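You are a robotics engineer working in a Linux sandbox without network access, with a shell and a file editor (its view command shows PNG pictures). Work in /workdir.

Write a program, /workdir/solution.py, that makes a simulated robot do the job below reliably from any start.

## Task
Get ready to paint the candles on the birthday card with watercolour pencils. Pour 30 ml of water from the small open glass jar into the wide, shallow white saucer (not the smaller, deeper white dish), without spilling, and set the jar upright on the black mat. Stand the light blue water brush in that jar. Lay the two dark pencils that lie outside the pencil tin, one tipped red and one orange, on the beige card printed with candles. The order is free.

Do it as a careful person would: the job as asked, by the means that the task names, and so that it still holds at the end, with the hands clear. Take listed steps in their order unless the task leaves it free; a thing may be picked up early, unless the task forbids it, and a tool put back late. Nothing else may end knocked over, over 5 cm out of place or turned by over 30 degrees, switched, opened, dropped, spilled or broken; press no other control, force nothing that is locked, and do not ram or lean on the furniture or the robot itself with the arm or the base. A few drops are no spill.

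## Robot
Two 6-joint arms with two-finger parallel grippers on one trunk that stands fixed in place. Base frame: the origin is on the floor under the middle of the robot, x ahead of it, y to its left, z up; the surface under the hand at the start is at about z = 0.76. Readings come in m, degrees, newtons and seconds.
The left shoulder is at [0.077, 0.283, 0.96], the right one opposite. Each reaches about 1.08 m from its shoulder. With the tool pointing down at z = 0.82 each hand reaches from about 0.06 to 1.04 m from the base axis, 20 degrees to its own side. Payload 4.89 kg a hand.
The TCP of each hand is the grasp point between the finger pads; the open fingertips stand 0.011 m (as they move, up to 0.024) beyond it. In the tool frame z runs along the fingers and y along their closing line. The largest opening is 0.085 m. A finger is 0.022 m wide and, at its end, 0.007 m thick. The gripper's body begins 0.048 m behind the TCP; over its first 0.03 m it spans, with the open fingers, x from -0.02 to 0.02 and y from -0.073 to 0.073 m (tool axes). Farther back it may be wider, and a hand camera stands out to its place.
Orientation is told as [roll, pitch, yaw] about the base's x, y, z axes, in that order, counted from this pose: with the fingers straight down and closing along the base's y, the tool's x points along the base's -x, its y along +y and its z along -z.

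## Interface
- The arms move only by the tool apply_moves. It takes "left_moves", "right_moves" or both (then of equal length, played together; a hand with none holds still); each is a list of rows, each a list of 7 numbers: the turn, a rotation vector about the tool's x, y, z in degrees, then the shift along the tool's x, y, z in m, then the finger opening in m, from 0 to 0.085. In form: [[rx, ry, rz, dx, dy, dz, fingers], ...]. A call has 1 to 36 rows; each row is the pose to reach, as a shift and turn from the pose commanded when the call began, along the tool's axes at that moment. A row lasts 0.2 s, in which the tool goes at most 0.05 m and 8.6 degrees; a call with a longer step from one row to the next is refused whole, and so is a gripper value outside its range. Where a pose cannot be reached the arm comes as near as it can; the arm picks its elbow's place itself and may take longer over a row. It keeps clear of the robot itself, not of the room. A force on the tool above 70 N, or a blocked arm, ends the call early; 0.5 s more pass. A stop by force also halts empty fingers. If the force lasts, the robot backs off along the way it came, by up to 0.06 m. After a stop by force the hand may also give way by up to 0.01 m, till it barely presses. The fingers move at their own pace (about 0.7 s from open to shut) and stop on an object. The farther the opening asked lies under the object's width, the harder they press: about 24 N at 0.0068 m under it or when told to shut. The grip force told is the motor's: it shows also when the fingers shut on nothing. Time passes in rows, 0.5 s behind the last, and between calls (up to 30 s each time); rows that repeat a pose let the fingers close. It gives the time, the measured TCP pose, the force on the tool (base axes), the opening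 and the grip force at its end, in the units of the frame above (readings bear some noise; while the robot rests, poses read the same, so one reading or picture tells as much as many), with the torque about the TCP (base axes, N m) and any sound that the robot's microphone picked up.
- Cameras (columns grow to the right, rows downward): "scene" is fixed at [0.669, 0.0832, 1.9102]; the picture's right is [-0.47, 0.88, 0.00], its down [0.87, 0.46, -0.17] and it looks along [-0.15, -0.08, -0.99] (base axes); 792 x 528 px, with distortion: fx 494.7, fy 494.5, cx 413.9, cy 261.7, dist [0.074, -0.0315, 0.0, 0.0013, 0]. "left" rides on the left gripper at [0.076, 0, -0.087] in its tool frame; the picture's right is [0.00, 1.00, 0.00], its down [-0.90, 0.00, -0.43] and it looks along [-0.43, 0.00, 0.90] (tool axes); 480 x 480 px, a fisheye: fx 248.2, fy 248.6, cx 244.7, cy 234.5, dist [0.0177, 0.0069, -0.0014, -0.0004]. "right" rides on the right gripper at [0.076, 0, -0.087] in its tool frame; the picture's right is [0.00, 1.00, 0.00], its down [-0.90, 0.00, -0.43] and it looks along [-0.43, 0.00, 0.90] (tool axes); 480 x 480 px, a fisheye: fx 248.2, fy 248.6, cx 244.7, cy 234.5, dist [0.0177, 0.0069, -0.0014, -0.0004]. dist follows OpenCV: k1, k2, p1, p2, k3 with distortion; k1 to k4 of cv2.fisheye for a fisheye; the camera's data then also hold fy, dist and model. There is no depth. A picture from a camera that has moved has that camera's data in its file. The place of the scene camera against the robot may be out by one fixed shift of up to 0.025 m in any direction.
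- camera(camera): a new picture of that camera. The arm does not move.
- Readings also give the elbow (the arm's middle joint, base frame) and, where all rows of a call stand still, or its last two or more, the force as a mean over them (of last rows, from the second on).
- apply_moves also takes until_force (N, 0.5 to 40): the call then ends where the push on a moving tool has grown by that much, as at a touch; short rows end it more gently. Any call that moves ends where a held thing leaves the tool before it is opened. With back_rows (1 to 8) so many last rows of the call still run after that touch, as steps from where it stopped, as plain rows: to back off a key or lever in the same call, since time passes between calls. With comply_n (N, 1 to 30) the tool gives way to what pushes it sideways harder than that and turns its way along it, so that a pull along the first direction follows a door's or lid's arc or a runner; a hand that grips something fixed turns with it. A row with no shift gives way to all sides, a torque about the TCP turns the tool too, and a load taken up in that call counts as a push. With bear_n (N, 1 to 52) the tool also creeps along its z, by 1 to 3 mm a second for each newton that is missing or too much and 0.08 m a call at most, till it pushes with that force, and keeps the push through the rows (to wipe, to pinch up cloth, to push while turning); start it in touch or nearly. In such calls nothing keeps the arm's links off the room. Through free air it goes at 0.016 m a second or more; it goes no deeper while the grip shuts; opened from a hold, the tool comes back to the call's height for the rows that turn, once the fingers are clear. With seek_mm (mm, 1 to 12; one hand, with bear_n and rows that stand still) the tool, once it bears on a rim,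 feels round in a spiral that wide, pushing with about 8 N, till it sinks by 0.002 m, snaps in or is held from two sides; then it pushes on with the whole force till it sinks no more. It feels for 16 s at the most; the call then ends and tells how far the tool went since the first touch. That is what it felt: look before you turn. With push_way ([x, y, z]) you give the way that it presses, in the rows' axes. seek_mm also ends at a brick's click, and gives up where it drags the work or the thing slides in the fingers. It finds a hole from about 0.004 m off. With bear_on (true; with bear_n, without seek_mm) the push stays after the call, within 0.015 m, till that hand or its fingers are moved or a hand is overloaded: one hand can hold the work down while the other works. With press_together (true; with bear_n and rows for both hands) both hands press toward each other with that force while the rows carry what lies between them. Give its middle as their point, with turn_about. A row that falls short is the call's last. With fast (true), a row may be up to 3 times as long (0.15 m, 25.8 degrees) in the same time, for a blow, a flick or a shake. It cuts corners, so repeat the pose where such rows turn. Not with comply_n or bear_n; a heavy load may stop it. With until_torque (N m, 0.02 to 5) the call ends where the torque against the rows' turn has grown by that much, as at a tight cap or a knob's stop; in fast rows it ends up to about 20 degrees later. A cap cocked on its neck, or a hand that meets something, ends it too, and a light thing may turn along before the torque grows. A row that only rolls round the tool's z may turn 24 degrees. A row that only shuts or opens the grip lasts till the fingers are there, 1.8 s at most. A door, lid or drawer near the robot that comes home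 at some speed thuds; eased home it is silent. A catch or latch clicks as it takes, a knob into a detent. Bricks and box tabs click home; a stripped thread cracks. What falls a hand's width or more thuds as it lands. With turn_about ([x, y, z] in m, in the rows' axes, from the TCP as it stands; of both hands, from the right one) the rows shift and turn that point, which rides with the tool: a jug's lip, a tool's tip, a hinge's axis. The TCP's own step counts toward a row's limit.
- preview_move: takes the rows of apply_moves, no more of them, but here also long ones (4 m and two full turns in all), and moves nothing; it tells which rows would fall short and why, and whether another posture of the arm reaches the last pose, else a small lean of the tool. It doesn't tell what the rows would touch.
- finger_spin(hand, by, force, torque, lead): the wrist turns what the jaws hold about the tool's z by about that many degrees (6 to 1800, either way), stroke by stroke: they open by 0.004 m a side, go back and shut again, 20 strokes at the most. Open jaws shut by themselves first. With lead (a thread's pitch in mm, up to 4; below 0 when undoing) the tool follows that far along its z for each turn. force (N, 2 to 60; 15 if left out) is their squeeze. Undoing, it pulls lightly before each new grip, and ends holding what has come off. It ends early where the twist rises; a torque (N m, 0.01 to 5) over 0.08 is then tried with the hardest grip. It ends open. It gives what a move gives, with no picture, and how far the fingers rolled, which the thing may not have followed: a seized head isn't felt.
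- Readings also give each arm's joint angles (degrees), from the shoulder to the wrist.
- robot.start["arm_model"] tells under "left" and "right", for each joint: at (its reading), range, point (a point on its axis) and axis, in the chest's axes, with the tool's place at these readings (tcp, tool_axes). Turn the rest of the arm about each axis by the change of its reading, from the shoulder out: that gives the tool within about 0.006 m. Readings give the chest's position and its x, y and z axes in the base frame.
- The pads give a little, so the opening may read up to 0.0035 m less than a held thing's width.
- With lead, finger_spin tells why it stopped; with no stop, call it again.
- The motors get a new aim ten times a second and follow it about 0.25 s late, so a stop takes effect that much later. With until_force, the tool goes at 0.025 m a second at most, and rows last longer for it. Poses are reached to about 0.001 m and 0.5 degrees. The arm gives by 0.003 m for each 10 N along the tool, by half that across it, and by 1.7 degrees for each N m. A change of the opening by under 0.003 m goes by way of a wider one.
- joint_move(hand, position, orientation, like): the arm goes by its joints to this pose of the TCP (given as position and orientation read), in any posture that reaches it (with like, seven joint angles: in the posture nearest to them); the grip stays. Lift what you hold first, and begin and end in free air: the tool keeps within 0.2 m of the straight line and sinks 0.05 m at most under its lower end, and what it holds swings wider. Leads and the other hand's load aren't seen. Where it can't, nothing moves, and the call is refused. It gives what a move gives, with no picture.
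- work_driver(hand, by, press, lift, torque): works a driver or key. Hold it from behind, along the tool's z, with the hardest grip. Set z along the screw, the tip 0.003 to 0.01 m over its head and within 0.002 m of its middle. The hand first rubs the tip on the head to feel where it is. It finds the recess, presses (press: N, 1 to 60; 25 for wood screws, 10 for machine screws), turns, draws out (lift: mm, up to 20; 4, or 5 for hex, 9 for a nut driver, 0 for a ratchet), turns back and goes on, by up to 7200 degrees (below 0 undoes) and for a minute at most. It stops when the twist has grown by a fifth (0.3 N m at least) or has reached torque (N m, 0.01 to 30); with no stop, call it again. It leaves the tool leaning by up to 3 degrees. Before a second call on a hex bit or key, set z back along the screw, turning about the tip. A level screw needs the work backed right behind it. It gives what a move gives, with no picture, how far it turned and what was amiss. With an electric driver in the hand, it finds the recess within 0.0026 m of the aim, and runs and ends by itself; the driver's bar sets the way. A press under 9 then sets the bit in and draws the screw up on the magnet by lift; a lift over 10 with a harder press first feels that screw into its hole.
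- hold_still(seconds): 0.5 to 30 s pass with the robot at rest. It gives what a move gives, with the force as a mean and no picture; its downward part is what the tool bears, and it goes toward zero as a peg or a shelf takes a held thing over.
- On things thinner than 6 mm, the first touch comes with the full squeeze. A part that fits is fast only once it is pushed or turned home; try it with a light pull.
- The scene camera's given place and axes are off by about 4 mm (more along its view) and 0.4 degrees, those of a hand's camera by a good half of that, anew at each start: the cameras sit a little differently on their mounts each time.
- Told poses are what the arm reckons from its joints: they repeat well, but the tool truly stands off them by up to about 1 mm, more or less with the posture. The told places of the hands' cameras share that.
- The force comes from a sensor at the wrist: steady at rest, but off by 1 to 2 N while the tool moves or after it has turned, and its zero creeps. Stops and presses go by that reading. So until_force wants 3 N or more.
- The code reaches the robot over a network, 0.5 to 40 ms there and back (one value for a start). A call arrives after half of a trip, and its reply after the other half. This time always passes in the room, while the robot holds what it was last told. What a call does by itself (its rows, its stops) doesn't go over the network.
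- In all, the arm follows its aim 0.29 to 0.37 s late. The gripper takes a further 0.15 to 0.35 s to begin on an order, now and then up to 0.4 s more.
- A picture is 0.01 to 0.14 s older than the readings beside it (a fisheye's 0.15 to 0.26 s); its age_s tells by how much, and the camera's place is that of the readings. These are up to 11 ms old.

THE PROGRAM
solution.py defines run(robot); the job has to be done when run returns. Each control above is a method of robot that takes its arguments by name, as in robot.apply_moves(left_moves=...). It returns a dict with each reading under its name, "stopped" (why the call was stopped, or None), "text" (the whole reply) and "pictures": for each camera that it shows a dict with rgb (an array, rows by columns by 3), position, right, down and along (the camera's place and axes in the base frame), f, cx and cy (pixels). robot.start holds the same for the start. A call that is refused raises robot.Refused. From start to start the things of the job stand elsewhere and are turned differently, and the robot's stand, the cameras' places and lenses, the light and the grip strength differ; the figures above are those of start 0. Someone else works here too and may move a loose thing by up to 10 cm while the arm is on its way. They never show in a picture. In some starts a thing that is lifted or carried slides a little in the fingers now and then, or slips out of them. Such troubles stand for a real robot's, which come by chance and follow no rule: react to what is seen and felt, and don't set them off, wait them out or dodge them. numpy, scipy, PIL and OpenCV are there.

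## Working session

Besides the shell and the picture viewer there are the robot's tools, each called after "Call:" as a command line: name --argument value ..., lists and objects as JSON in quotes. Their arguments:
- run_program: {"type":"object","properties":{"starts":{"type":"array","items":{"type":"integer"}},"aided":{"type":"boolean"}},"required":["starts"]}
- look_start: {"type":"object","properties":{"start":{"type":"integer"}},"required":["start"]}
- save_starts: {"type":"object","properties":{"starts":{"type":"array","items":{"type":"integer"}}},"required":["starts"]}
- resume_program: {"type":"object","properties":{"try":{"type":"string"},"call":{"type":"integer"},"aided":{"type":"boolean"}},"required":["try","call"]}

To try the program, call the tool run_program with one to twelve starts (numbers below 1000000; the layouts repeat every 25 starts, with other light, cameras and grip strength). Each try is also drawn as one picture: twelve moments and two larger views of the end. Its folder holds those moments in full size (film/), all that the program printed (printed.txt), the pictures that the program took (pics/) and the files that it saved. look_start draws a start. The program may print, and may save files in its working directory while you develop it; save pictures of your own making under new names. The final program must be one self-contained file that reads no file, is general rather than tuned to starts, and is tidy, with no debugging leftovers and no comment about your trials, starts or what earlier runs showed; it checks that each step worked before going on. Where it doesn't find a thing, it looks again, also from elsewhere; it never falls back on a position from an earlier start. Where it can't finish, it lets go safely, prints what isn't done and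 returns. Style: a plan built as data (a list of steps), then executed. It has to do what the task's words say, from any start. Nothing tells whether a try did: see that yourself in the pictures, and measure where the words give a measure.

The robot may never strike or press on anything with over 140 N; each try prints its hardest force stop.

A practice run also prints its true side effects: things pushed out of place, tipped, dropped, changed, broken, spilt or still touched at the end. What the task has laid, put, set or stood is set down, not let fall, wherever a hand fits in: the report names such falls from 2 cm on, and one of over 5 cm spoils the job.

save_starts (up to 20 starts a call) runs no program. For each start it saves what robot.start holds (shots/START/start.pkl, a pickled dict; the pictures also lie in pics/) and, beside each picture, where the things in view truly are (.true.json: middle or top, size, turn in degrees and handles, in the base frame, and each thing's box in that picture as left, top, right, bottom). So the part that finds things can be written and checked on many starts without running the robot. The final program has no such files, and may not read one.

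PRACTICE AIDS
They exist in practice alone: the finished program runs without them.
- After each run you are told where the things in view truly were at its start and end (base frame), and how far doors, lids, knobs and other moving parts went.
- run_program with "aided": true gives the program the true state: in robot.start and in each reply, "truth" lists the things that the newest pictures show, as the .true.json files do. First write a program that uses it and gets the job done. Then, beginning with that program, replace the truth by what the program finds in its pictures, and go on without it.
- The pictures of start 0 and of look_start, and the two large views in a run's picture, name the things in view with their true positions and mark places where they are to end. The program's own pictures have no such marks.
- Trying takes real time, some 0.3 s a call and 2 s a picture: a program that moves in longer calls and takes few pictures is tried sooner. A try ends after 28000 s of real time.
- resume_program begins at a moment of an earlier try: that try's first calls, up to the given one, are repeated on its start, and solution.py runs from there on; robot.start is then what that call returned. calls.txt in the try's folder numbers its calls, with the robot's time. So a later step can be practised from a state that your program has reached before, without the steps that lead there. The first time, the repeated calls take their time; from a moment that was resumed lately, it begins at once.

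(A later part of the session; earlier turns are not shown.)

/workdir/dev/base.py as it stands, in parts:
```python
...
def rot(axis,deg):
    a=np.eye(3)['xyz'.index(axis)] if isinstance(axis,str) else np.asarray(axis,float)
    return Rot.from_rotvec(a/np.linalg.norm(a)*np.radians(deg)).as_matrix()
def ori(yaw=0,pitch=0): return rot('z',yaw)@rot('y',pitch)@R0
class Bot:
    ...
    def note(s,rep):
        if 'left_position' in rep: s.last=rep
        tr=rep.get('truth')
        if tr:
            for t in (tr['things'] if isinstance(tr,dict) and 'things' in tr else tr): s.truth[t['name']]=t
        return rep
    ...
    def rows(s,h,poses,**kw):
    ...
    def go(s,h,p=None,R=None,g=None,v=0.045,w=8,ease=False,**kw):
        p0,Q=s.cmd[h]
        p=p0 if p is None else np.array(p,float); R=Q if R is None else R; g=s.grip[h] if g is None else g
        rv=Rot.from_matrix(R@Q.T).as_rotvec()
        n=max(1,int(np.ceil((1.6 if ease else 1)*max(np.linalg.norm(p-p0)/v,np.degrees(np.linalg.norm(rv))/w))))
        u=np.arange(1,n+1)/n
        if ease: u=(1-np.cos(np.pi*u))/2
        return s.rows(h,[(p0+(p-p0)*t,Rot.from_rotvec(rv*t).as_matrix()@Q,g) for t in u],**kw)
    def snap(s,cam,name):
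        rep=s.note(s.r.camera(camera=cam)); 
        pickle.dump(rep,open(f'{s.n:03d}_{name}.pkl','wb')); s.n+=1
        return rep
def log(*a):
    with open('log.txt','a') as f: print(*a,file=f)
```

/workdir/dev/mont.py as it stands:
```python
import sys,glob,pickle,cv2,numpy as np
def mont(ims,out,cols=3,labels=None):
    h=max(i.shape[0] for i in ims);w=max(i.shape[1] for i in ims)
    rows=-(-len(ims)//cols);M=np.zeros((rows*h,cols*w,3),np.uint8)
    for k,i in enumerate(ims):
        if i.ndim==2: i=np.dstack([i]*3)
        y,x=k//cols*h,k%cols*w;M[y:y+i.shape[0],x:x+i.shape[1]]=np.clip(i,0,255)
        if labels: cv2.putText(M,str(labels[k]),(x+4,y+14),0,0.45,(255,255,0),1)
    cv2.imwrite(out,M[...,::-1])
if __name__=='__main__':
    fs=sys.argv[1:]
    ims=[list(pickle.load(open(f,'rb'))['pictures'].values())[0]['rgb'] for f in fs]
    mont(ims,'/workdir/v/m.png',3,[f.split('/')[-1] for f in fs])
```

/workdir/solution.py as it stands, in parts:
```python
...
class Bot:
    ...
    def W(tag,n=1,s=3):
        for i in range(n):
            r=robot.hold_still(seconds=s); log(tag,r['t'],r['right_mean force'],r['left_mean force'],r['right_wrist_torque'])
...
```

View /workdir/runs/003_start8/film.png

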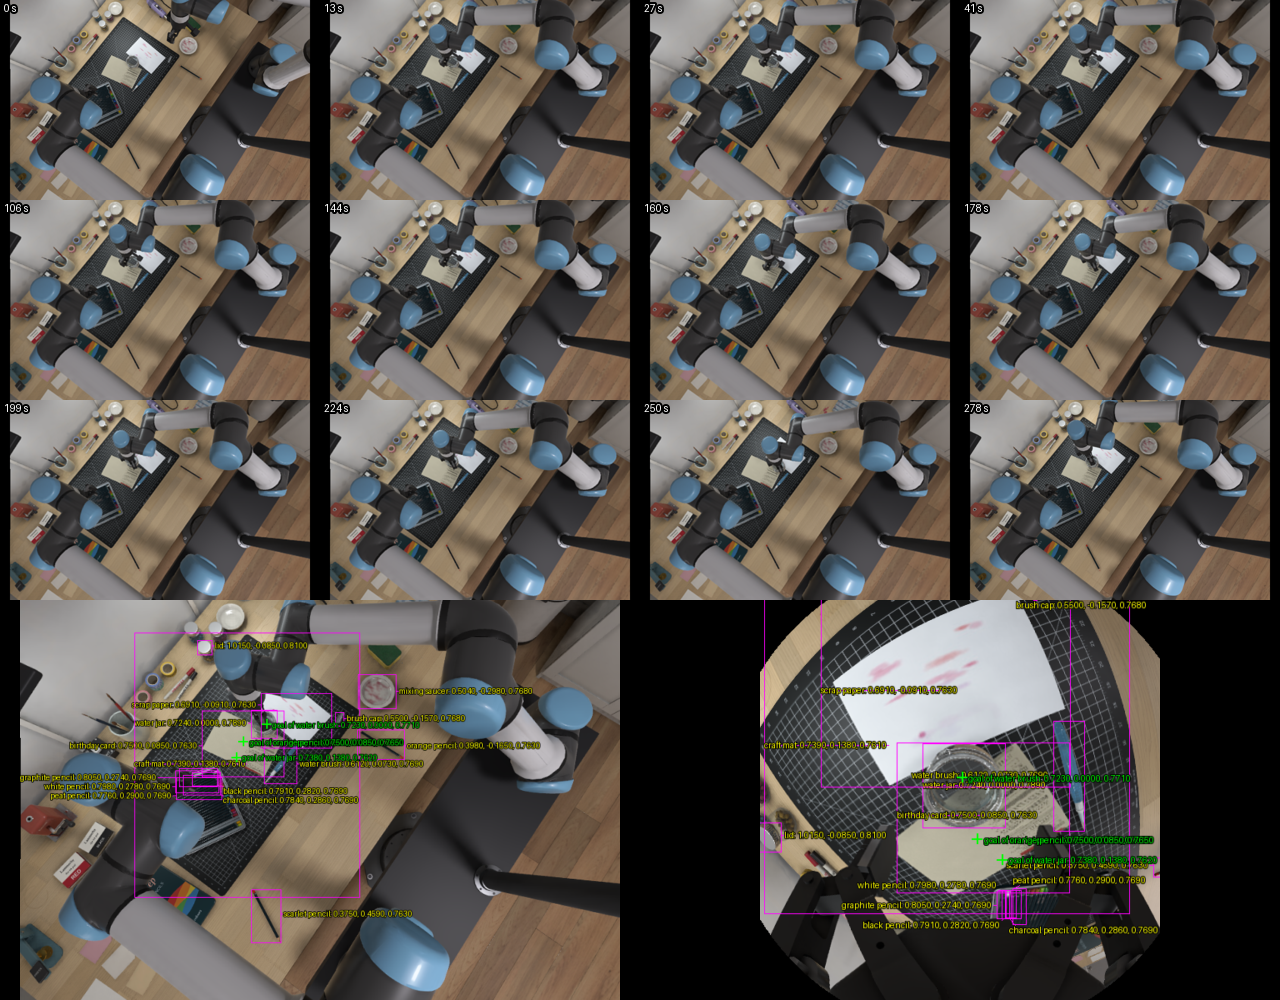

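```bash
cd /workdir; cat > dev/e3.py <<'EOF'
def run(robot):
    b=Bot(robot); h='right'
    J=np.array(b.truth['water jar']['centre']); J[2]=0.7625
    S=np.array(b.truth['mixing saucer']['centre']); S[2]=0.76
    def T(tag,cams=('right',)):
        for c in cams: b.snap(c,tag+'_'+c[0])
        t=b.truth['water jar']; log(tag,b.last['t'],t['centre'],t['yaw'],t['tilt'],b.last['right_position'],b.last['right_force'],b.last['right_finger_gap'],[ (k,v) for k,v in b.last.items() if 'sound' in k or 'hear' in k])
    yaw=45; pg=-35
    R=ori(yaw,pg)
    b.go(h,J+[0,0,0.025]-R[:,2]*0.10,R); T('pre')
    b.go(h,J+[0,0,0.025],v=0.02); T('around')
    b.go(h,g=0); T('grip')
    b.go(h,J+[0,0,0.055],v=0.01,ease=True); T('lift')
    yaw=15
    d=np.array([np.cos(np.radians(yaw)),np.sin(np.radians(yaw)),0])
    def pose(a):
        Q=rot('z',yaw)@rot('y',a)
        lip=S+[0,0,0.027+0.052*np.cos(np.radians(a))]
        return lip-Q@np.array([0.035,0,0.027]),ori(yaw,pg+a)
    b.go(h,*pose(0),v=0.02,ease=True)
    b.go('left',S+[0.09,0.17,0.2],ori(-115,-10))
    b.go('left',S+[0.06,0.10,0.10],ori(-115,-10))
    T('a00',('right','left'))
    prev=0
    for a in (15,25,30,35,40,45,50,0):
        n=int(abs(a-prev)/(1 if 25<a else 3))
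        r=b.rows(h,[(*pose(x),0) for x in np.linspace(prev,a,n+1)[1:]]); prev=a
        T('a%02d'%a,('right','left'))
        r=b.note(robot.hold_still(seconds=3))
    T('end',('right','left'))
    log(r['text'])
    b.go('left',S+[0.09,0.17,0.2]); b.go('left',[0.5,0.4,1.05],ori())
    b.go(h,J+[0.12,-0.05,0.055],R,v=0.02,ease=True); T('over')
    b.go(h,J+[0.12,-0.05,0.025],v=0.005,ease=True);b.go(h,g=0.085)
    b.go(h,b.cmd[h][0]-R[:,2]*0.1); T('done')
    b.go(h,S+[0.0,0,0.15],ori(0,0))
    b.go(h,S+[0.03,0,0.06],ori(0,0));b.snap(h,'sau')
EOF
cat dev/base.py dev/e3.py > solution.py
```

```text
(no output)
```

Call:
run_program --starts '[8]' --aided true

```text
start 8: the program ran to its end; ended at 87 s after 58 calls; force stops 0; side effects: water jar tipped; spilled 66 ml or g; water brush/cap was pushed out of place; palette was pushed out of place; something was spilt; picture: runs/004_start8/film.png
truly, at the start (base frame, m): water jar middle [0.72, -0.001, 0.789], turned -175.0 degrees; mixing saucer middle [0.504, -0.298, 0.768], turned 178.0 degrees; craft mat top [0.738, 0.138, 0.762], turned -90.0 degrees; water brush middle [0.612, 0.073, 0.769], turned -96.0 degrees; scarlet pencil middle [0.375, 0.459, 0.763], turned -24.0 degrees; birthday card middle [0.75, 0.085, 0.763], its own corners [[0.631, 0.134, 0.763], [0.657, -0.004, 0.763], [0.869, 0.036, 0.763], [0.843, 0.173, 0.763]], 100% lying open; orange pencil middle [0.398, -0.165, 0.763], turned -178.0 degrees; brush cap middle [0.55, -0.157, 0.768], turned 10.0 degrees; magenta pencil middle [0.674, 0.343, 0.769], turned -119.0 degrees; cherry pencil middle [0.667, 0.347, 0.769], turned -119.0 degrees; crimson pencil middle [0.681, 0.34, 0.769], turned -119.0 degrees; violet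 pencil middle [0.688, 0.335, 0.769], turned -119.0 degrees; indigo pencil middle [0.695, 0.331, 0.769], turned -119.0 degrees; yellow pencil middle [0.645, 0.36, 0.769], turned -119.0 degrees; cobalt pencil middle [0.704, 0.329, 0.769], turned -119.0 degrees; lemon pencil middle [0.638, 0.364, 0.769], turned -119.0 degrees
truly, at the end (base frame, m): water jar middle [0.836, -0.06, 0.799], turned 146.0 degrees; mixing saucer middle [0.459, -0.402, 0.768], turned -146.0 degrees; craft mat top [0.738, 0.137, 0.762], turned -90.0 degrees; water brush middle [0.612, 0.073, 0.769], turned -96.0 degrees; scarlet pencil middle [0.375, 0.459, 0.763], turned -24.0 degrees; birthday card middle [0.75, 0.085, 0.763], its own corners [[0.631, 0.134, 0.763], [0.657, -0.004, 0.763], [0.869, 0.036, 0.763], [0.843, 0.173, 0.763]], 100% lying open; orange pencil middle [0.398, -0.165, 0.763], turned -178.0 degrees; sponge middle [0.565, -0.436, 0.776]; brush cap middle [0.537, -0.16, 0.768], turned -31.0 degrees; scrap paper middle [0.689, -0.094, 0.763], its own corners [[0.587, -0.015, 0.763], [0.576, -0.155, 0.763], [0.791, -0.172, 0.763], [0.802, -0.032, 0.763]], 100% lying open; heat tool switch middle [0.81, -0.382, 0.81], slid to 0.0 (shut 0.0, open 0.012); paint rag middle [0.565, -0.585, 0.762], its own corners [[0.495, -0.523, 0.76], [0.494, -0.53, 0.762], [0.498, -0.529, 0.764], [0.502, -0.525, 0.765]], 27% lying open; heat tool middle [0.796, -0.379, 0.783], turned -10.0 degrees; lemon pencil middle [0.638, 0.364, 0.769], turned -119.0 degrees; yellow pencil middle [0.645, 0.36, 0.769], turned -119.0 degrees; cherry pencil middle [0.667, 0.347, 0.769], turned -119.0 degrees
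truly, parts that move: heat tool switch slides from 0 (shut) to 12 (open) mm: 0 at the start, 0 to 0 on the way, 0 at the end; small spray bottle trigger turns from 0 (shut) to 20 (open) degrees: -0 at the start, -0 to -0 on the way, -0 at the end
```

```bash
cd /workdir; d=$(ls -d runs/* | tail -1); head -18 $d/log.txt; tail -4 $d/log.txt; ls $d/*.pkl | wc -l; python3 dev/mont.py $d/*{pre,grip,lift,a00,a30,a40,a50,end}_r.pkl $d/*sau.pkl
```

```text
pre 2.3 [0.72, -0.001, 0.789] -175.0 0 [0.6789, -0.0407, 0.8695] [-0.3, -0.1, 3.2] 0.0852 []
around 4.2 [0.72, -0.001, 0.789] -175.0 0 [0.7197, -0.0005, 0.7883] [-1.2, -0.6, 3.0] 0.0852 []
grip 6.2 [0.72, -0.001, 0.789] -175.0 0 [0.7195, -0.0006, 0.788] [-0.5, 0.3, 3.4] 0.0733 []
lift 8.6 [0.719, -0.002, 0.789] -171.0 0 [0.7195, -0.0008, 0.8187] [-0.7, -0.3, 4.8] 0.0721 []
a00 20.6 [0.471, -0.306, 0.787] 160.0 3 [0.4703, -0.3068, 0.8156] [3.7, 3.7, 13.5] 0.0721 []
a15 22.3 [0.459, -0.31, 0.792] 159.0 11 [0.4647, -0.3086, 0.8201] [-0.3, 0.1, -1.2] 0.0721 []
a25 27.1 [0.452, -0.311, 0.798] 158.0 20 [0.4624, -0.3088, 0.8245] [0.0, -0.5, -1.6] 0.0721 []
a30 32.4 [0.45, -0.312, 0.8] 157.0 25 [0.4624, -0.3095, 0.8257] [0.0, -0.8, -1.8] 0.0721 []
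a35 37.6 [0.447, -0.313, 0.803] 155.0 30 [0.4612, -0.3096, 0.8273] [0.3, -0.1, -1.7] 0.0721 []
a40 42.9 [0.445, -0.313, 0.806] 154.0 35 [0.4616, -0.309, 0.8286] [0.1, -1.0, -2.4] 0.0721 []
a45 48.1 [0.443, -0.314, 0.808] 152.0 40 [0.4619, -0.309, 0.8291] [-0.4, -0.1, -2.4] 0.0721 []
a50 53.4 [0.442, -0.314, 0.811] 149.0 45 [0.4622, -0.3091, 0.8303] [-0.4, -1.0, -2.7] 0.0721 []
a00 60.8 [0.47, -0.307, 0.786] 160.0 1 [0.4701, -0.3069, 0.8147] [0.9, 1.5, 7.1] 0.0716 []
end 64.4 [0.47, -0.307, 0.786] 160.0 1 [0.4706, -0.3067, 0.8144] [0.4, 1.0, 6.1] 0.0716 []
t: 64.4
left_position: [0.5638, -0.1982, 0.8601]
left_orientation: [0.0, -9.9, -114.7]
left_force: [0.1, -2.7, -1.1]
chest position: [0.0001, 0.0003, 0.96]
chest axes: [[1.0, 0.0, 0.0001], [0.0, 1.0, -0.0001], [-0.0001, 0.0001, 1.0]]
over 77.4 [0.826, -0.068, 0.805] 171.0 64 [0.8398, -0.0503, 0.8173] [-0.8, -0.1, 1.1] 0.0712 []
done 83.4 [0.836, -0.06, 0.799] 146.0 84 [0.7997, -0.0915, 0.8689] [0.1, -0.4, 2.8] 0.0852 []
27
```

View /workdir/v/m.png

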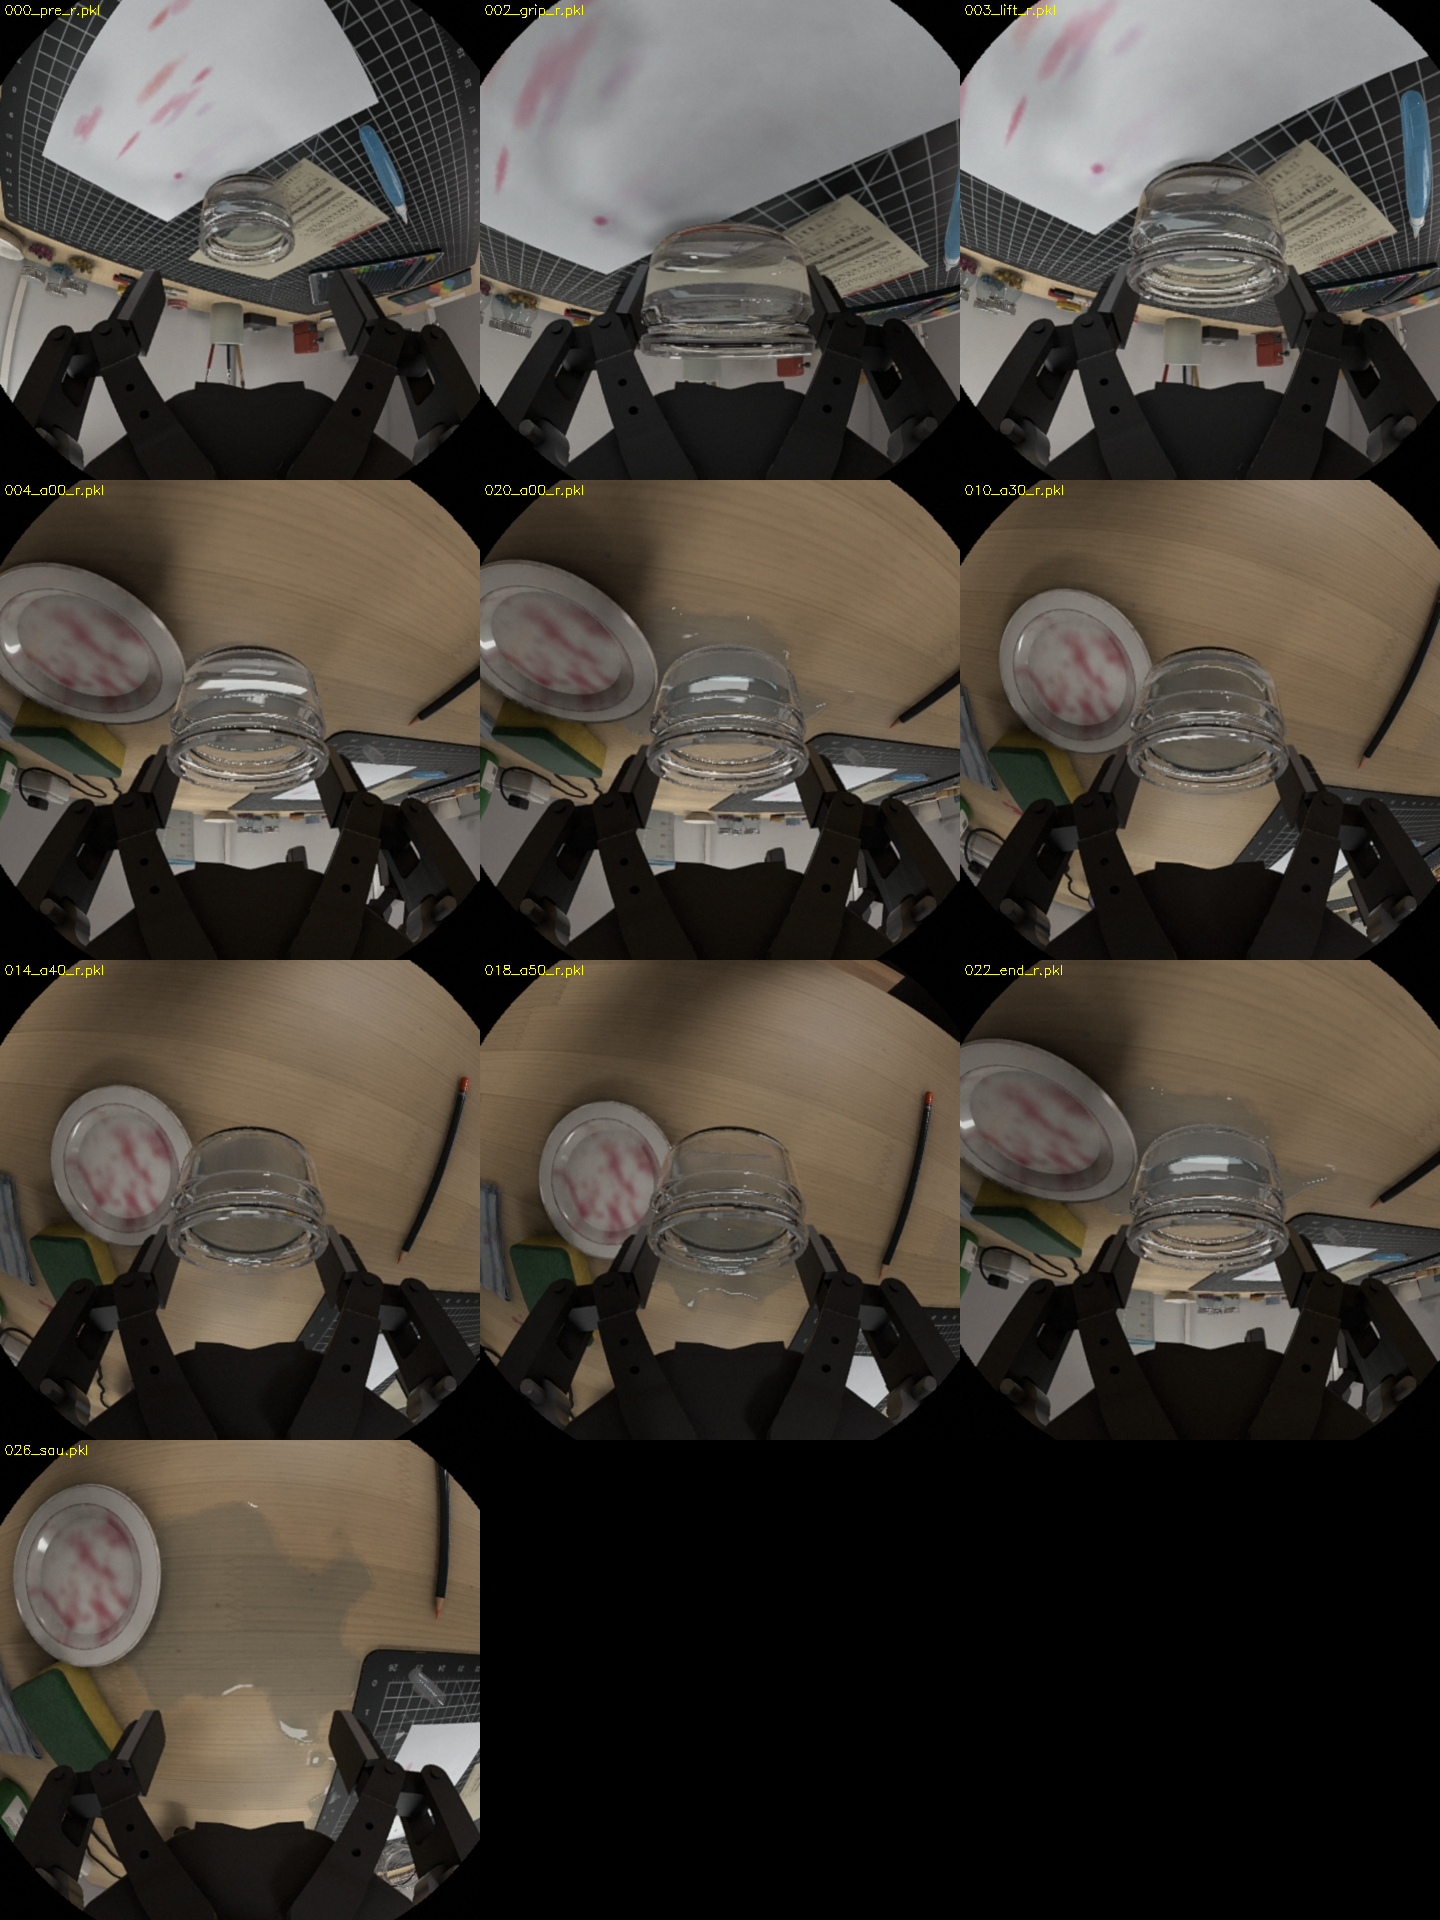

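```bash
cd /workdir; cat >> dev/base.py <<'EOF'
def arm(h,p,R):
    """returns (stretch m, wrist1 point, joint7 deg, arm heading deg)"""
    s=1 if h=='left' else -1
    B=np.array([0.06,0.42*s,0.96]); z=R[:,2]; W=p-0.242*z-B
    r=np.hypot(*W[:2])
    q=np.arctan2(W[1],W[0])+s*np.arcsin(min(1,0.134/r))
    n=np.array([-np.sin(q),np.cos(q),0]); a=np.cross(z,n); a/=np.linalg.norm(a)
    W1=W-0.1*a; d=np.linalg.norm(W1-n*(W1@n))
    roll=np.degrees(np.arctan2(np.cross(a,-R[:,0])@-z,a@-R[:,0]))
    return d,W1+B,roll,np.degrees(q)
def wrap(a,m=360): return (a+m/2)%m-m/2
def jar_grasp(J,jyaw,hands=('right',),pitches=(-30,-35,-40,-45)):
    best=None
    for h in hands:
        for pg in pitches:
            for yaw in range(-90,91,5):
                R=ori(yaw,pg)
                if max(arm(h,J+[0,0,z],R)[0] for z in (0.02,0.07))>0.812: continue
                if abs(wrap(yaw-jyaw,180))<40: continue
                c=abs(yaw-arm(h,J,R)[3])-3*pg
                if best is None or c<best[0]: best=(c,h,yaw,pg)
    return best
EOF
cat > dev/e4.py <<'EOF'
def run(robot):
    b=Bot(robot)
    def T(tag):
        b.snap(h,tag)
        t=b.truth['water jar']; p,R=b.pose(h); rel=R.T@(np.array(t['centre'])-p)
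        log(tag,b.last['t'],t['centre'],t['yaw'],t['tilt'],np.round(rel*1000),b.last[h+'_force'],b.last[h+'_finger_gap'],b.last[h+'_grasp_force']); return rel
    for k in range(4):
        J=np.array(b.truth['water jar']['centre']); J[2]=0.7625
        _,h,yaw,pg=jar_grasp(J,b.truth['water jar']['yaw'],('right','left') if k==0 else (h,)); log(h,yaw,pg)
        R=ori(yaw,pg)
        b.go(h,J+[0,0,0.022]-R[:,2]*0.10,R); T('pre')
        J=np.array(b.truth['water jar']['centre']); J[2]=0.7625
        b.go(h,J+[0,0,0.075],R); T('pre2')
        b.go(h,J+[0,0,0.045],v=0.02); T('mid')
        b.go(h,J+[0,0,0.022],v=0.02); T('around')
        b.go(h,g=0); r0=T('grip')
        b.go(h,J+[0,0,0.037],v=0.01,ease=True); r=T('lift1')
        b.go(h,J+[0,0,0.052],v=0.01,ease=True); r=T('lift2')
        if np.linalg.norm(r-r0)<0.005:
            b.go(h,J+[0,0,0.07],v=0.01,ease=True); r=T('lift3')
        if np.linalg.norm(r-r0)<0.005: break
        b.go(h,b.cmd[h][0]-[0,0,b.truth['water jar']['foot_top_z'][0]-0.7625],v=0.005);b.go(h,g=0.085)
    P=np.array([0.55,-0.05 if h=='right' else 0.2,0.87])
    b.go(h,P,ori(0,pg),v=0.02,ease=True); T('carried')
    b.go(h,P,ori(0,pg+30)); b.go(h,P,ori(0,pg+115),w=3); robot.hold_still(seconds=4); T('dumped')
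    b.go(h,P,ori(0,pg)); T('empty')
EOF
cat dev/base.py dev/e4.py > solution.py
```

```text
(no output)
```

Call:
run_program --starts '[8,5,9,10,33]' --aided true

```text
start 8: the program ran to its end; ended at 33 s after 24 calls; force stops 0; side effects: spilled 70 ml or g; water jar is still touched; something was spilt; picture: runs/005_start8/film.png
truly, at the start (base frame, m): water jar middle [0.72, -0.001, 0.789], turned -175.0 degrees; mixing saucer middle [0.504, -0.298, 0.768], turned 178.0 degrees; craft mat top [0.738, 0.138, 0.762], turned -90.0 degrees; water brush middle [0.612, 0.073, 0.769], turned -96.0 degrees; scarlet pencil middle [0.375, 0.459, 0.763], turned -24.0 degrees; birthday card middle [0.75, 0.085, 0.763], its own corners [[0.631, 0.134, 0.763], [0.657, -0.004, 0.763], [0.869, 0.036, 0.763], [0.843, 0.173, 0.763]], 100% lying open; orange pencil middle [0.398, -0.165, 0.763], turned -178.0 degrees; brush cap middle [0.55, -0.157, 0.768], turned 10.0 degrees; magenta pencil middle [0.674, 0.343, 0.769], turned -119.0 degrees; cherry pencil middle [0.667, 0.347, 0.769], turned -119.0 degrees; crimson pencil middle [0.681, 0.34, 0.769], turned -119.0 degrees; violet pencil middle [0.688, 0.335, 0.769], turned -119.0 degrees; indigo pencil middle [0.695, 0.331, 0.769], turned -119.0 degrees; yellow pencil middle [0.645, 0.36, 0.769], turned -119.0 degrees; cobalt pencil middle [0.704, 0.329, 0.769], turned -119.0 degrees; lemon pencil middle [0.638, 0.364, 0.769], turned -119.0 degrees
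truly, at the end (base frame, m): water jar middle [0.55, 0.2, 0.874], turned -140.0 degrees; mixing saucer middle [0.504, -0.298, 0.768], turned 178.0 degrees; craft mat top [0.738, 0.137, 0.762], turned -90.0 degrees; water brush middle [0.612, 0.073, 0.769], turned -96.0 degrees; scarlet pencil middle [0.375, 0.459, 0.763], turned -24.0 degrees; birthday card middle [0.75, 0.085, 0.763], its own corners [[0.631, 0.134, 0.763], [0.657, -0.004, 0.763], [0.869, 0.036, 0.763], [0.843, 0.173, 0.763]], 100% lying open; orange pencil middle [0.398, -0.165, 0.763], turned -178.0 degrees; yellow pencil middle [0.645, 0.36, 0.769], turned -119.0 degrees; lemon pencil middle [0.638, 0.364, 0.769], turned -119.0 degrees; cherry pencil middle [0.667, 0.347, 0.769], turned -119.0 degrees; magenta pencil middle [0.674, 0.343, 0.769], turned -119.0 degrees; crimson pencil middle [0.681, 0.34, 0.769], turned -119.0 degrees; violet pencil middle [0.688, 0.335, 0.769], turned -119.0 degrees; indigo pencil middle [0.695, 0.331, 0.769], turned -119.0 degrees; cobalt pencil middle [0.704, 0.329, 0.769], turned -119.0 degrees; navy pencil middle [0.71, 0.323, 0.769], turned -119.0 degrees

start 5: the program ran to its end; ended at 36 s after 24 calls; force stops 0; side effects: spilled 70 ml or g; water jar is still touched; something was spilt; picture: runs/005_start5/film.png
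truly, at the start (base frame, m): water jar middle [0.774, -0.133, 0.788], turned -101.0 degrees; mixing saucer middle [0.625, -0.24, 0.768], turned -90.0 degrees; craft mat top [0.788, 0.187, 0.762], turned -90.0 degrees; water brush middle [0.662, 0.122, 0.769], turned -96.0 degrees; scarlet pencil middle [0.343, 0.221, 0.763], turned 158.0 degrees; birthday card middle [0.8, 0.135, 0.763], its own corners [[0.681, 0.183, 0.763], [0.707, 0.046, 0.763], [0.919, 0.086, 0.763], [0.893, 0.223, 0.763]], 100% lying open; orange pencil middle [0.341, -0.211, 0.763], turned 8.0 degrees; small spray bottle trigger middle [0.741, -0.58, 0.94], turned to -0.0 degrees (shut 0.0, open 20.0); sponge middle [0.61, -0.37, 0.776]; heat tool switch middle [0.86, -0.332, 0.81], slid to 0.0 (shut 0.0, open 0.012); heat tool middle [0.846, -0.329, 0.783], turned -10.0 degrees; small spray bottle middle [0.77, -0.59, 0.872], turned -20.0 degrees; paint rag middle [0.615, -0.535, 0.762], its own corners [[0.545, -0.473, 0.76], [0.544, -0.48, 0.762], [0.548, -0.479, 0.764], [0.552, -0.475, 0.765]], 27% lying open; brush cap middle [0.6, -0.107, 0.768], turned 10.0 degrees; heat tool cord middle [0.907, -0.461, 0.767]; heat tool plug middle [0.92, -0.585, 0.806], turned -90.0 degrees
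truly, at the end (base frame, m): water jar middle [0.551, 0.201, 0.873], turned -71.0 degrees; mixing saucer middle [0.625, -0.24, 0.768], turned -90.0 degrees; craft mat top [0.788, 0.187, 0.762], turned -90.0 degrees; water brush middle [0.662, 0.122, 0.769], turned -96.0 degrees; scarlet pencil middle [0.343, 0.221, 0.763], turned 158.0 degrees; birthday card middle [0.8, 0.135, 0.763], its own corners [[0.681, 0.183, 0.763], [0.707, 0.046, 0.763], [0.919, 0.086, 0.763], [0.893, 0.223, 0.763]], 100% lying open; orange pencil middle [0.341, -0.211, 0.763], turned 8.0 degrees; craft mat middle [0.789, 0.187, 0.761], turned -90.0 degrees; lemon pencil middle [0.688, 0.414, 0.769], turned -119.0 degrees; yellow pencil middle [0.695, 0.409, 0.769], turned -119.0 degrees; small spray bottle trigger middle [0.741, -0.58, 0.94], turned to -0.0 degrees (shut 0.0, open 20.0); cherry pencil middle [0.717, 0.397, 0.769], turned -119.0 degrees; magenta pencil middle [0.724, 0.393, 0.769], turned -119.0 degrees; crimson pencil middle [0.731, 0.39, 0.769], turned -119.0 degrees; violet pencil middle [0.738, 0.384, 0.769], turned -119.0 degrees; indigo pencil middle [0.745, 0.381, 0.769], turned -119.0 degrees
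truly, parts that move: small spray bottle trigger turns from 0 (shut) to 20 (open) degrees: -0 at the start, -0 to -0 on the way, -0 at the end; heat tool switch slides from 0 (shut) to 12 (open) mm: 0 at the start, 0 to 0 on the way, 0 at the end

start 9: the program ran to its end; ended at 33 s after 24 calls; force stops 0; side effects: spilled 70 ml or g; water jar is still touched; something was spilt; picture: runs/005_start9/film.png
truly, at the start (base frame, m): water jar middle [0.847, -0.047, 0.788], turned -30.0 degrees; mixing saucer middle [0.575, -0.19, 0.768], turned -90.0 degrees; craft mat top [0.738, 0.237, 0.762], turned -90.0 degrees; water brush middle [0.612, 0.173, 0.769], turned -88.0 degrees; scarlet pencil middle [0.33, 0.353, 0.763], turned -97.0 degrees; birthday card middle [0.75, 0.185, 0.763], its own corners [[0.631, 0.234, 0.763], [0.657, 0.096, 0.763], [0.869, 0.136, 0.763], [0.843, 0.273, 0.763]], 100% lying open; orange pencil middle [0.359, -0.109, 0.763], turned 175.0 degrees; cherry pencil middle [0.667, 0.447, 0.769], turned -119.0 degrees; magenta pencil middle [0.674, 0.443, 0.769], turned -119.0 degrees; crimson pencil middle [0.681, 0.44, 0.769], turned -119.0 degrees; yellow pencil middle [0.645, 0.46, 0.769], turned -119.0 degrees; violet pencil middle [0.688, 0.435, 0.769], turned -119.0 degrees; lemon pencil middle [0.638, 0.464, 0.769], turned -119.0 degrees; indigo pencil middle [0.695, 0.431, 0.769], turned -119.0 degrees; cobalt pencil middle [0.704, 0.429, 0.769], turned -119.0 degrees; navy pencil middle [0.71, 0.423, 0.769], turned -119.0 degrees
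truly, at the end (base frame, m): water jar middle [0.55, -0.049, 0.875], turned -45.0 degrees; mixing saucer middle [0.575, -0.19, 0.768], turned -90.0 degrees; craft mat top [0.738, 0.238, 0.762], turned -90.0 degrees; water brush middle [0.612, 0.173, 0.769], turned -88.0 degrees; scarlet pencil middle [0.33, 0.353, 0.763], turned -97.0 degrees; birthday card middle [0.75, 0.185, 0.763], its own corners [[0.631, 0.234, 0.763], [0.657, 0.096, 0.763], [0.869, 0.136, 0.763], [0.843, 0.273, 0.763]], 100% lying open; orange pencil middle [0.359, -0.109, 0.763], turned 175.0 degrees; brush cap middle [0.55, -0.057, 0.768], turned 10.0 degrees; scrap paper middle [0.691, 0.008, 0.763], its own corners [[0.59, 0.088, 0.763], [0.577, -0.052, 0.763], [0.793, -0.071, 0.763], [0.805, 0.068, 0.763]], 100% lying open; sponge middle [0.56, -0.32, 0.776]; cherry pencil middle [0.667, 0.447, 0.769], turned -119.0 degrees; magenta pencil middle [0.674, 0.443, 0.769], turned -119.0 degrees; crimson pencil middle [0.681, 0.44, 0.769], turned -119.0 degrees; yellow pencil middle [0.645, 0.46, 0.769], turned -119.0 degrees; violet pencil middle [0.688, 0.435, 0.769], turned -119.0 degrees; lemon pencil middle [0.638, 0.464, 0.769], turned -119.0 degrees
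truly, parts that move: heat tool switch slides from 0 (shut) to 12 (open) mm: 0 at the start, 0 to 0 on the way, 0 at the end

start 10: the program ran to its end; ended at 32 s after 24 calls; force stops 0; side effects: spilled 70 ml or g; water jar is still touched; something was spilt; picture: runs/005_start10/film.png
truly, at the start (base frame, m): water jar middle [0.816, -0.121, 0.788], turned 167.0 degrees; mixing saucer middle [0.7, -0.239, 0.768], turned -89.0 degrees; craft mat top [0.838, 0.187, 0.762], turned -90.0 degrees; water brush middle [0.712, 0.122, 0.769], turned -96.0 degrees; scarlet pencil middle [0.416, 0.224, 0.763], turned 163.0 degrees; birthday card middle [0.85, 0.135, 0.763], its own corners [[0.731, 0.183, 0.763], [0.757, 0.046, 0.763], [0.969, 0.086, 0.763], [0.943, 0.223, 0.763]], 100% lying open; orange pencil middle [0.41, 0.06, 0.763], turned -169.0 degrees; lemon pencil middle [0.738, 0.414, 0.769], turned -119.0 degrees; yellow pencil middle [0.745, 0.409, 0.769], turned -119.0 degrees; cherry pencil middle [0.767, 0.397, 0.769], turned -119.0 degrees; magenta pencil middle [0.774, 0.393, 0.769], turned -119.0 degrees; crimson pencil middle [0.781, 0.39, 0.769], turned -119.0 degrees; violet pencil middle [0.788, 0.384, 0.769], turned -119.0 degrees; indigo pencil middle [0.795, 0.381, 0.769], turned -119.0 degrees; brush cap middle [0.65, -0.107, 0.768], turned 10.0 degrees; cobalt pencil middle [0.804, 0.379, 0.769], turned -119.0 degrees
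truly, at the end (base frame, m): water jar middle [0.549, -0.05, 0.873], turned 139.0 degrees; mixing saucer middle [0.7, -0.239, 0.768], turned -89.0 degrees; craft mat top [0.838, 0.187, 0.762], turned -90.0 degrees; water brush middle [0.712, 0.122, 0.769], turned -96.0 degrees; scarlet pencil middle [0.416, 0.224, 0.763], turned 163.0 degrees; birthday card middle [0.85, 0.135, 0.763], its own corners [[0.731, 0.183, 0.763], [0.757, 0.046, 0.763], [0.969, 0.086, 0.763], [0.943, 0.223, 0.763]], 100% lying open; orange pencil middle [0.41, 0.06, 0.763], turned -169.0 degrees; brush cap middle [0.65, -0.107, 0.768], turned 10.0 degrees; scrap paper middle [0.791, -0.042, 0.763], its own corners [[0.69, 0.038, 0.763], [0.677, -0.102, 0.763], [0.892, -0.121, 0.763], [0.905, 0.018, 0.763]], 100% lying open; lemon pencil middle [0.738, 0.414, 0.769], turned -119.0 degrees; yellow pencil middle [0.745, 0.409, 0.769], turned -119.0 degrees; cherry pencil middle [0.767, 0.397, 0.769], turned -119.0 degrees; magenta pencil middle [0.774, 0.393, 0.769], turned -119.0 degrees; crimson pencil middle [0.781, 0.39, 0.769], turned -119.0 degrees; violet pencil middle [0.788, 0.384, 0.769], turned -119.0 degrees; indigo pencil middle [0.795, 0.381, 0.769], turned -119.0 degrees
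truly, parts that move: heat tool switch slides from 0 (shut) to 12 (open) mm: 0 at the start, 0 to 0 on the way, 0 at the end

start 33: the program ran to its end; ended at 33 s after 24 calls; force stops 0; side effects: spilled 70 ml or g; water jar is still touched; something was spilt; picture: runs/005_start33/film.png
truly, at the start (base frame, m): water jar middle [0.72, -0.001, 0.789], turned -175.0 degrees; mixing saucer middle [0.504, -0.298, 0.768], turned 178.0 degrees; craft mat top [0.738, 0.137, 0.762], turned -90.0 degrees; water brush middle [0.612, 0.072, 0.769], turned -96.0 degrees; scarlet pencil middle [0.375, 0.459, 0.763], turned -24.0 degrees; birthday card middle [0.75, 0.085, 0.763], its own corners [[0.631, 0.133, 0.763], [0.657, -0.004, 0.763], [0.869, 0.036, 0.763], [0.843, 0.173, 0.763]], 100% lying open; orange pencil middle [0.397, -0.165, 0.763], turned -178.0 degrees; brush cap middle [0.55, -0.157, 0.768], turned 10.0 degrees; sponge middle [0.56, -0.42, 0.776]; scrap paper middle [0.691, -0.092, 0.763], its own corners [[0.59, -0.013, 0.763], [0.577, -0.152, 0.763], [0.792, -0.171, 0.763], [0.805, -0.032, 0.763]], 100% lying open; heat tool switch middle [0.81, -0.382, 0.81], slid to 0.0 (shut 0.0, open 0.012); lemon pencil middle [0.638, 0.364, 0.769], turned -119.0 degrees; yellow pencil middle [0.645, 0.359, 0.769], turned -119.0 degrees; cherry pencil middle [0.667, 0.347, 0.769], turned -119.0 degrees; magenta pencil middle [0.674, 0.343, 0.769], turned -119.0 degrees; heat tool middle [0.796, -0.379, 0.783], turned -10.0 degrees
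truly, at the end (base frame, m): water jar middle [0.55, 0.2, 0.874], turned -140.0 degrees; mixing saucer middle [0.504, -0.298, 0.768], turned 178.0 degrees; craft mat top [0.738, 0.137, 0.762], turned -90.0 degrees; water brush middle [0.612, 0.072, 0.769], turned -96.0 degrees; scarlet pencil middle [0.375, 0.459, 0.763], turned -24.0 degrees; birthday card middle [0.75, 0.085, 0.763], its own corners [[0.631, 0.133, 0.763], [0.657, -0.004, 0.763], [0.869, 0.036, 0.763], [0.843, 0.173, 0.763]], 100% lying open; orange pencil middle [0.397, -0.165, 0.763], turned -178.0 degrees; yellow pencil middle [0.645, 0.359, 0.769], turned -119.0 degrees; lemon pencil middle [0.638, 0.364, 0.769], turned -119.0 degrees; cherry pencil middle [0.667, 0.347, 0.769], turned -119.0 degrees; magenta pencil middle [0.674, 0.343, 0.769], turned -119.0 degrees; crimson pencil middle [0.681, 0.34, 0.769], turned -119.0 degrees; violet pencil middle [0.688, 0.335, 0.769], turned -119.0 degrees; indigo pencil middle [0.695, 0.331, 0.769], turned -119.0 degrees; cobalt pencil middle [0.704, 0.329, 0.769], turned -119.0 degrees; navy pencil middle [0.71, 0.323, 0.769], turned -119.0 degrees
truly, parts that move: heat tool switch slides from 0 (shut) to 12 (open) mm: 0 at the start, 0 to 0 on the way, 0 at the end
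```

```bash
cd /workdir; for d in $(ls -d runs/* | tail -5); do echo $d; grep -v -e ^pre2 -e ^mid -e ^around $d/log.txt; done
```

```text
runs/005_start10
right 30 -30
pre 2.2 [0.816, -0.121, 0.788] 167.0 0 [-2. -1. 98.] [0.6, 1.6, 0.3] 0.0853 0.0
grip 7.2 [0.816, -0.121, 0.789] 167.0 0 [-2. -0. -4.] [0.9, 0.3, 0.6] 0.0735 23.6
lift1 8.4 [0.816, -0.121, 0.803] 167.0 0 [-1. -0. -3.] [0.3, 0.0, -2.1] 0.0735 22.2
lift2 9.7 [0.815, -0.12, 0.818] 167.0 0 [-2.  1. -3.] [1.2, 0.7, -2.4] 0.0735 22.7
lift3 10.9 [0.816, -0.121, 0.836] 167.0 0 [-2. -0. -3.] [1.4, 0.9, -2.3] 0.0735 23.0
carried 16.1 [0.55, -0.049, 0.873] 139.0 1 [-1.  1. -3.] [0.7, 1.3, -1.6] 0.0735 23.0
dumped 24.0 [0.552, -0.05, 0.869] 64.0 114 [-1. -0. -2.] [-0.1, -1.7, -3.2] 0.0735 22.2
empty 32.3 [0.549, -0.05, 0.873] 139.0 1 [-1.  0. -3.] [0.1, 0.9, -1.4] 0.0735 22.4
runs/005_start33
left -35 -30
pre 2.4 [0.72, -0.001, 0.789] -175.0 0 [-3.  0. 97.] [1.0, -3.0, -1.0] 0.0851 0.1
grip 7.6 [0.72, -0.001, 0.789] -175.0 0 [-2.  0. -4.] [1.4, -3.6, -0.3] 0.0733 20.2
lift1 8.9 [0.72, -0.001, 0.804] -175.0 0 [-3.  1. -4.] [1.6, -3.2, -3.9] 0.0733 19.4
lift2 10.1 [0.72, -0.002, 0.819] -175.0 0 [-3. -0. -4.] [0.9, -3.2, -3.8] 0.0733 19.9
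lift3 11.4 [0.72, -0.001, 0.837] -175.0 0 [-2.  0. -4.] [1.2, -3.1, -4.2] 0.0733 19.6
carried 16.4 [0.55, 0.2, 0.874] -140.0 0 [-2. -0. -3.] [1.1, -1.0, -3.3] 0.0733 19.8
dumped 24.3 [0.554, 0.2, 0.867] -64.0 115 [-3. -0. -4.] [0.6, 0.3, 0.3] 0.0733 19.6
empty 32.5 [0.55, 0.2, 0.874] -140.0 0 [-3. -0. -3.] [0.7, -1.0, -2.6] 0.0733 19.4
runs/005_start5
left -30 -30
pre 2.9 [0.774, -0.133, 0.788] -101.0 0 [-2.  0. 97.] [0.1, 0.4, -1.6] 0.0853 0.1
grip 8.3 [0.775, -0.132, 0.788] -101.0 0 [-2.  1. -2.] [0.1, 0.0, -0.9] 0.0736 32.3
lift1 9.7 [0.775, -0.132, 0.803] -101.0 0 [-2.  1. -3.] [-0.1, 0.2, -3.5] 0.0736 32.9
lift2 11.0 [0.774, -0.132, 0.818] -101.0 0 [-2.  1. -2.] [0.2, 0.1, -3.9] 0.0736 32.9
lift3 12.3 [0.775, -0.132, 0.836] -101.0 0 [-2.  1. -3.] [-0.2, 0.1, -3.9] 0.0736 32.4
carried 19.7 [0.55, 0.201, 0.873] -71.0 1 [-1.  1. -2.] [-2.5, -0.4, -3.6] 0.0736 33.1
dumped 27.7 [0.553, 0.201, 0.87] -99.0 115 [-1.  1. -3.] [6.1, -0.2, 0.5] 0.0736 31.9
empty 36.1 [0.551, 0.201, 0.873] -71.0 0 [-2.  0. -2.] [-2.8, 0.0, -2.7] 0.0736 32.0
runs/005_start8
left -35 -30
pre 2.6 [0.72, -0.001, 0.789] -175.0 0 [-3. -0. 96.] [-1.1, -0.3, -0.6] 0.0852 0.1
grip 7.9 [0.72, -0.001, 0.789] -175.0 0 [-2.  0. -4.] [0.2, -1.2, -1.4] 0.0736 40.7
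lift1 9.2 [0.72, -0.001, 0.803] -175.0 0 [-2.  0. -3.] [-0.1, -1.0, -3.1] 0.0733 40.7
lift2 10.4 [0.72, -0.001, 0.818] -175.0 0 [-2.  0. -3.] [-0.5, -0.3, -3.6] 0.0733 41.0
lift3 11.7 [0.72, -0.001, 0.836] -175.0 0 [-2.  0. -3.] [-0.4, -0.9, -3.4] 0.0733 40.6
carried 16.8 [0.55, 0.2, 0.874] -139.0 0 [-2.  0. -4.] [0.3, 0.2, -2.7] 0.0733 40.7
dumped 24.7 [0.553, 0.2, 0.868] -64.0 115 [-3.  0. -2.] [-0.5, -1.2, 2.2] 0.0736 39.9
empty 32.9 [0.55, 0.2, 0.874] -140.0 0 [-2.  0. -3.] [0.4, 0.4, -2.2] 0.0736 40.3
runs/005_start9
right 15 -30
pre 2.6 [0.847, -0.047, 0.788] -30.0 0 [-3. -1. 97.] [1.5, -0.9, 1.9] 0.085 0.1
grip 7.9 [0.847, -0.046, 0.788] -30.0 0 [-2.  0. -3.] [1.5, 0.6, 2.0] 0.0737 37.9
lift1 9.2 [0.847, -0.046, 0.803] -30.0 0 [-2.  0. -3.] [1.9, -0.1, -0.6] 0.0737 38.0
lift2 10.5 [0.848, -0.046, 0.818] -30.0 0 [-3.  0. -3.] [1.2, -0.4, -1.1] 0.0737 37.2
lift3 11.8 [0.847, -0.046, 0.836] -30.0 0 [-2.  1. -3.] [1.5, -0.1, -1.2] 0.0737 37.6
carried 17.2 [0.55, -0.05, 0.874] -45.0 0 [-2. -0. -3.] [1.8, -0.5, -1.7] 0.0737 37.2
dumped 25.2 [0.552, -0.05, 0.868] -113.0 115 [-3.  0. -2.] [-3.8, 0.5, -5.8] 0.0737 37.3
empty 33.4 [0.55, -0.049, 0.875] -45.0 0 [-3.  1. -3.] [0.5, -0.3, -0.4] 0.0737 37.0
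```

```bash
cd /workdir; python3 - <<'EOF'
s=open('dev/e4.py').read()
s=s[:s.index("    P=np.array([0.55")]
s=s.replace("    for k in range(4):","    key=round(b.truth['water jar']['centre'][0]*100)\n    for k in range(4):").replace("('right','left') if k==0 else (h,)","('right',)")
s+='''
    A,H={72:(56,4),77:(46,4),85:(52,4),82:(60,4),80:(56,20)}[key]
    S=np.array([0.55,0.0,0.76]); yaw=30
    def pose(a):
        Q=rot('z',yaw)@rot('y',a)
        lip=S+[0,0,0.027+0.052*np.cos(np.radians(a))]
        return lip-Q@np.array([0.035,0,0.030]),ori(yaw,pg+a)
    b.go(h,*pose(0),v=0.02,ease=True); T('carried')
    b.rows(h,[(*pose(x),0) for x in np.linspace(0,35,13)[1:]]); T('a35')
    b.rows(h,[(*pose(x),0) for x in np.arange(36,A+0.1)]); T('aA')
    robot.hold_still(seconds=H); T('held'); log(b.last['right_orientation'])
    b.rows(h,[(*pose(x),0) for x in np.linspace(A,0,20)[1:]]); T('back')
'''
open('dev/e5.py','w').write(s)
EOF
cat dev/base.py dev/e5.py > solution.py
```

```text
(no output)
```

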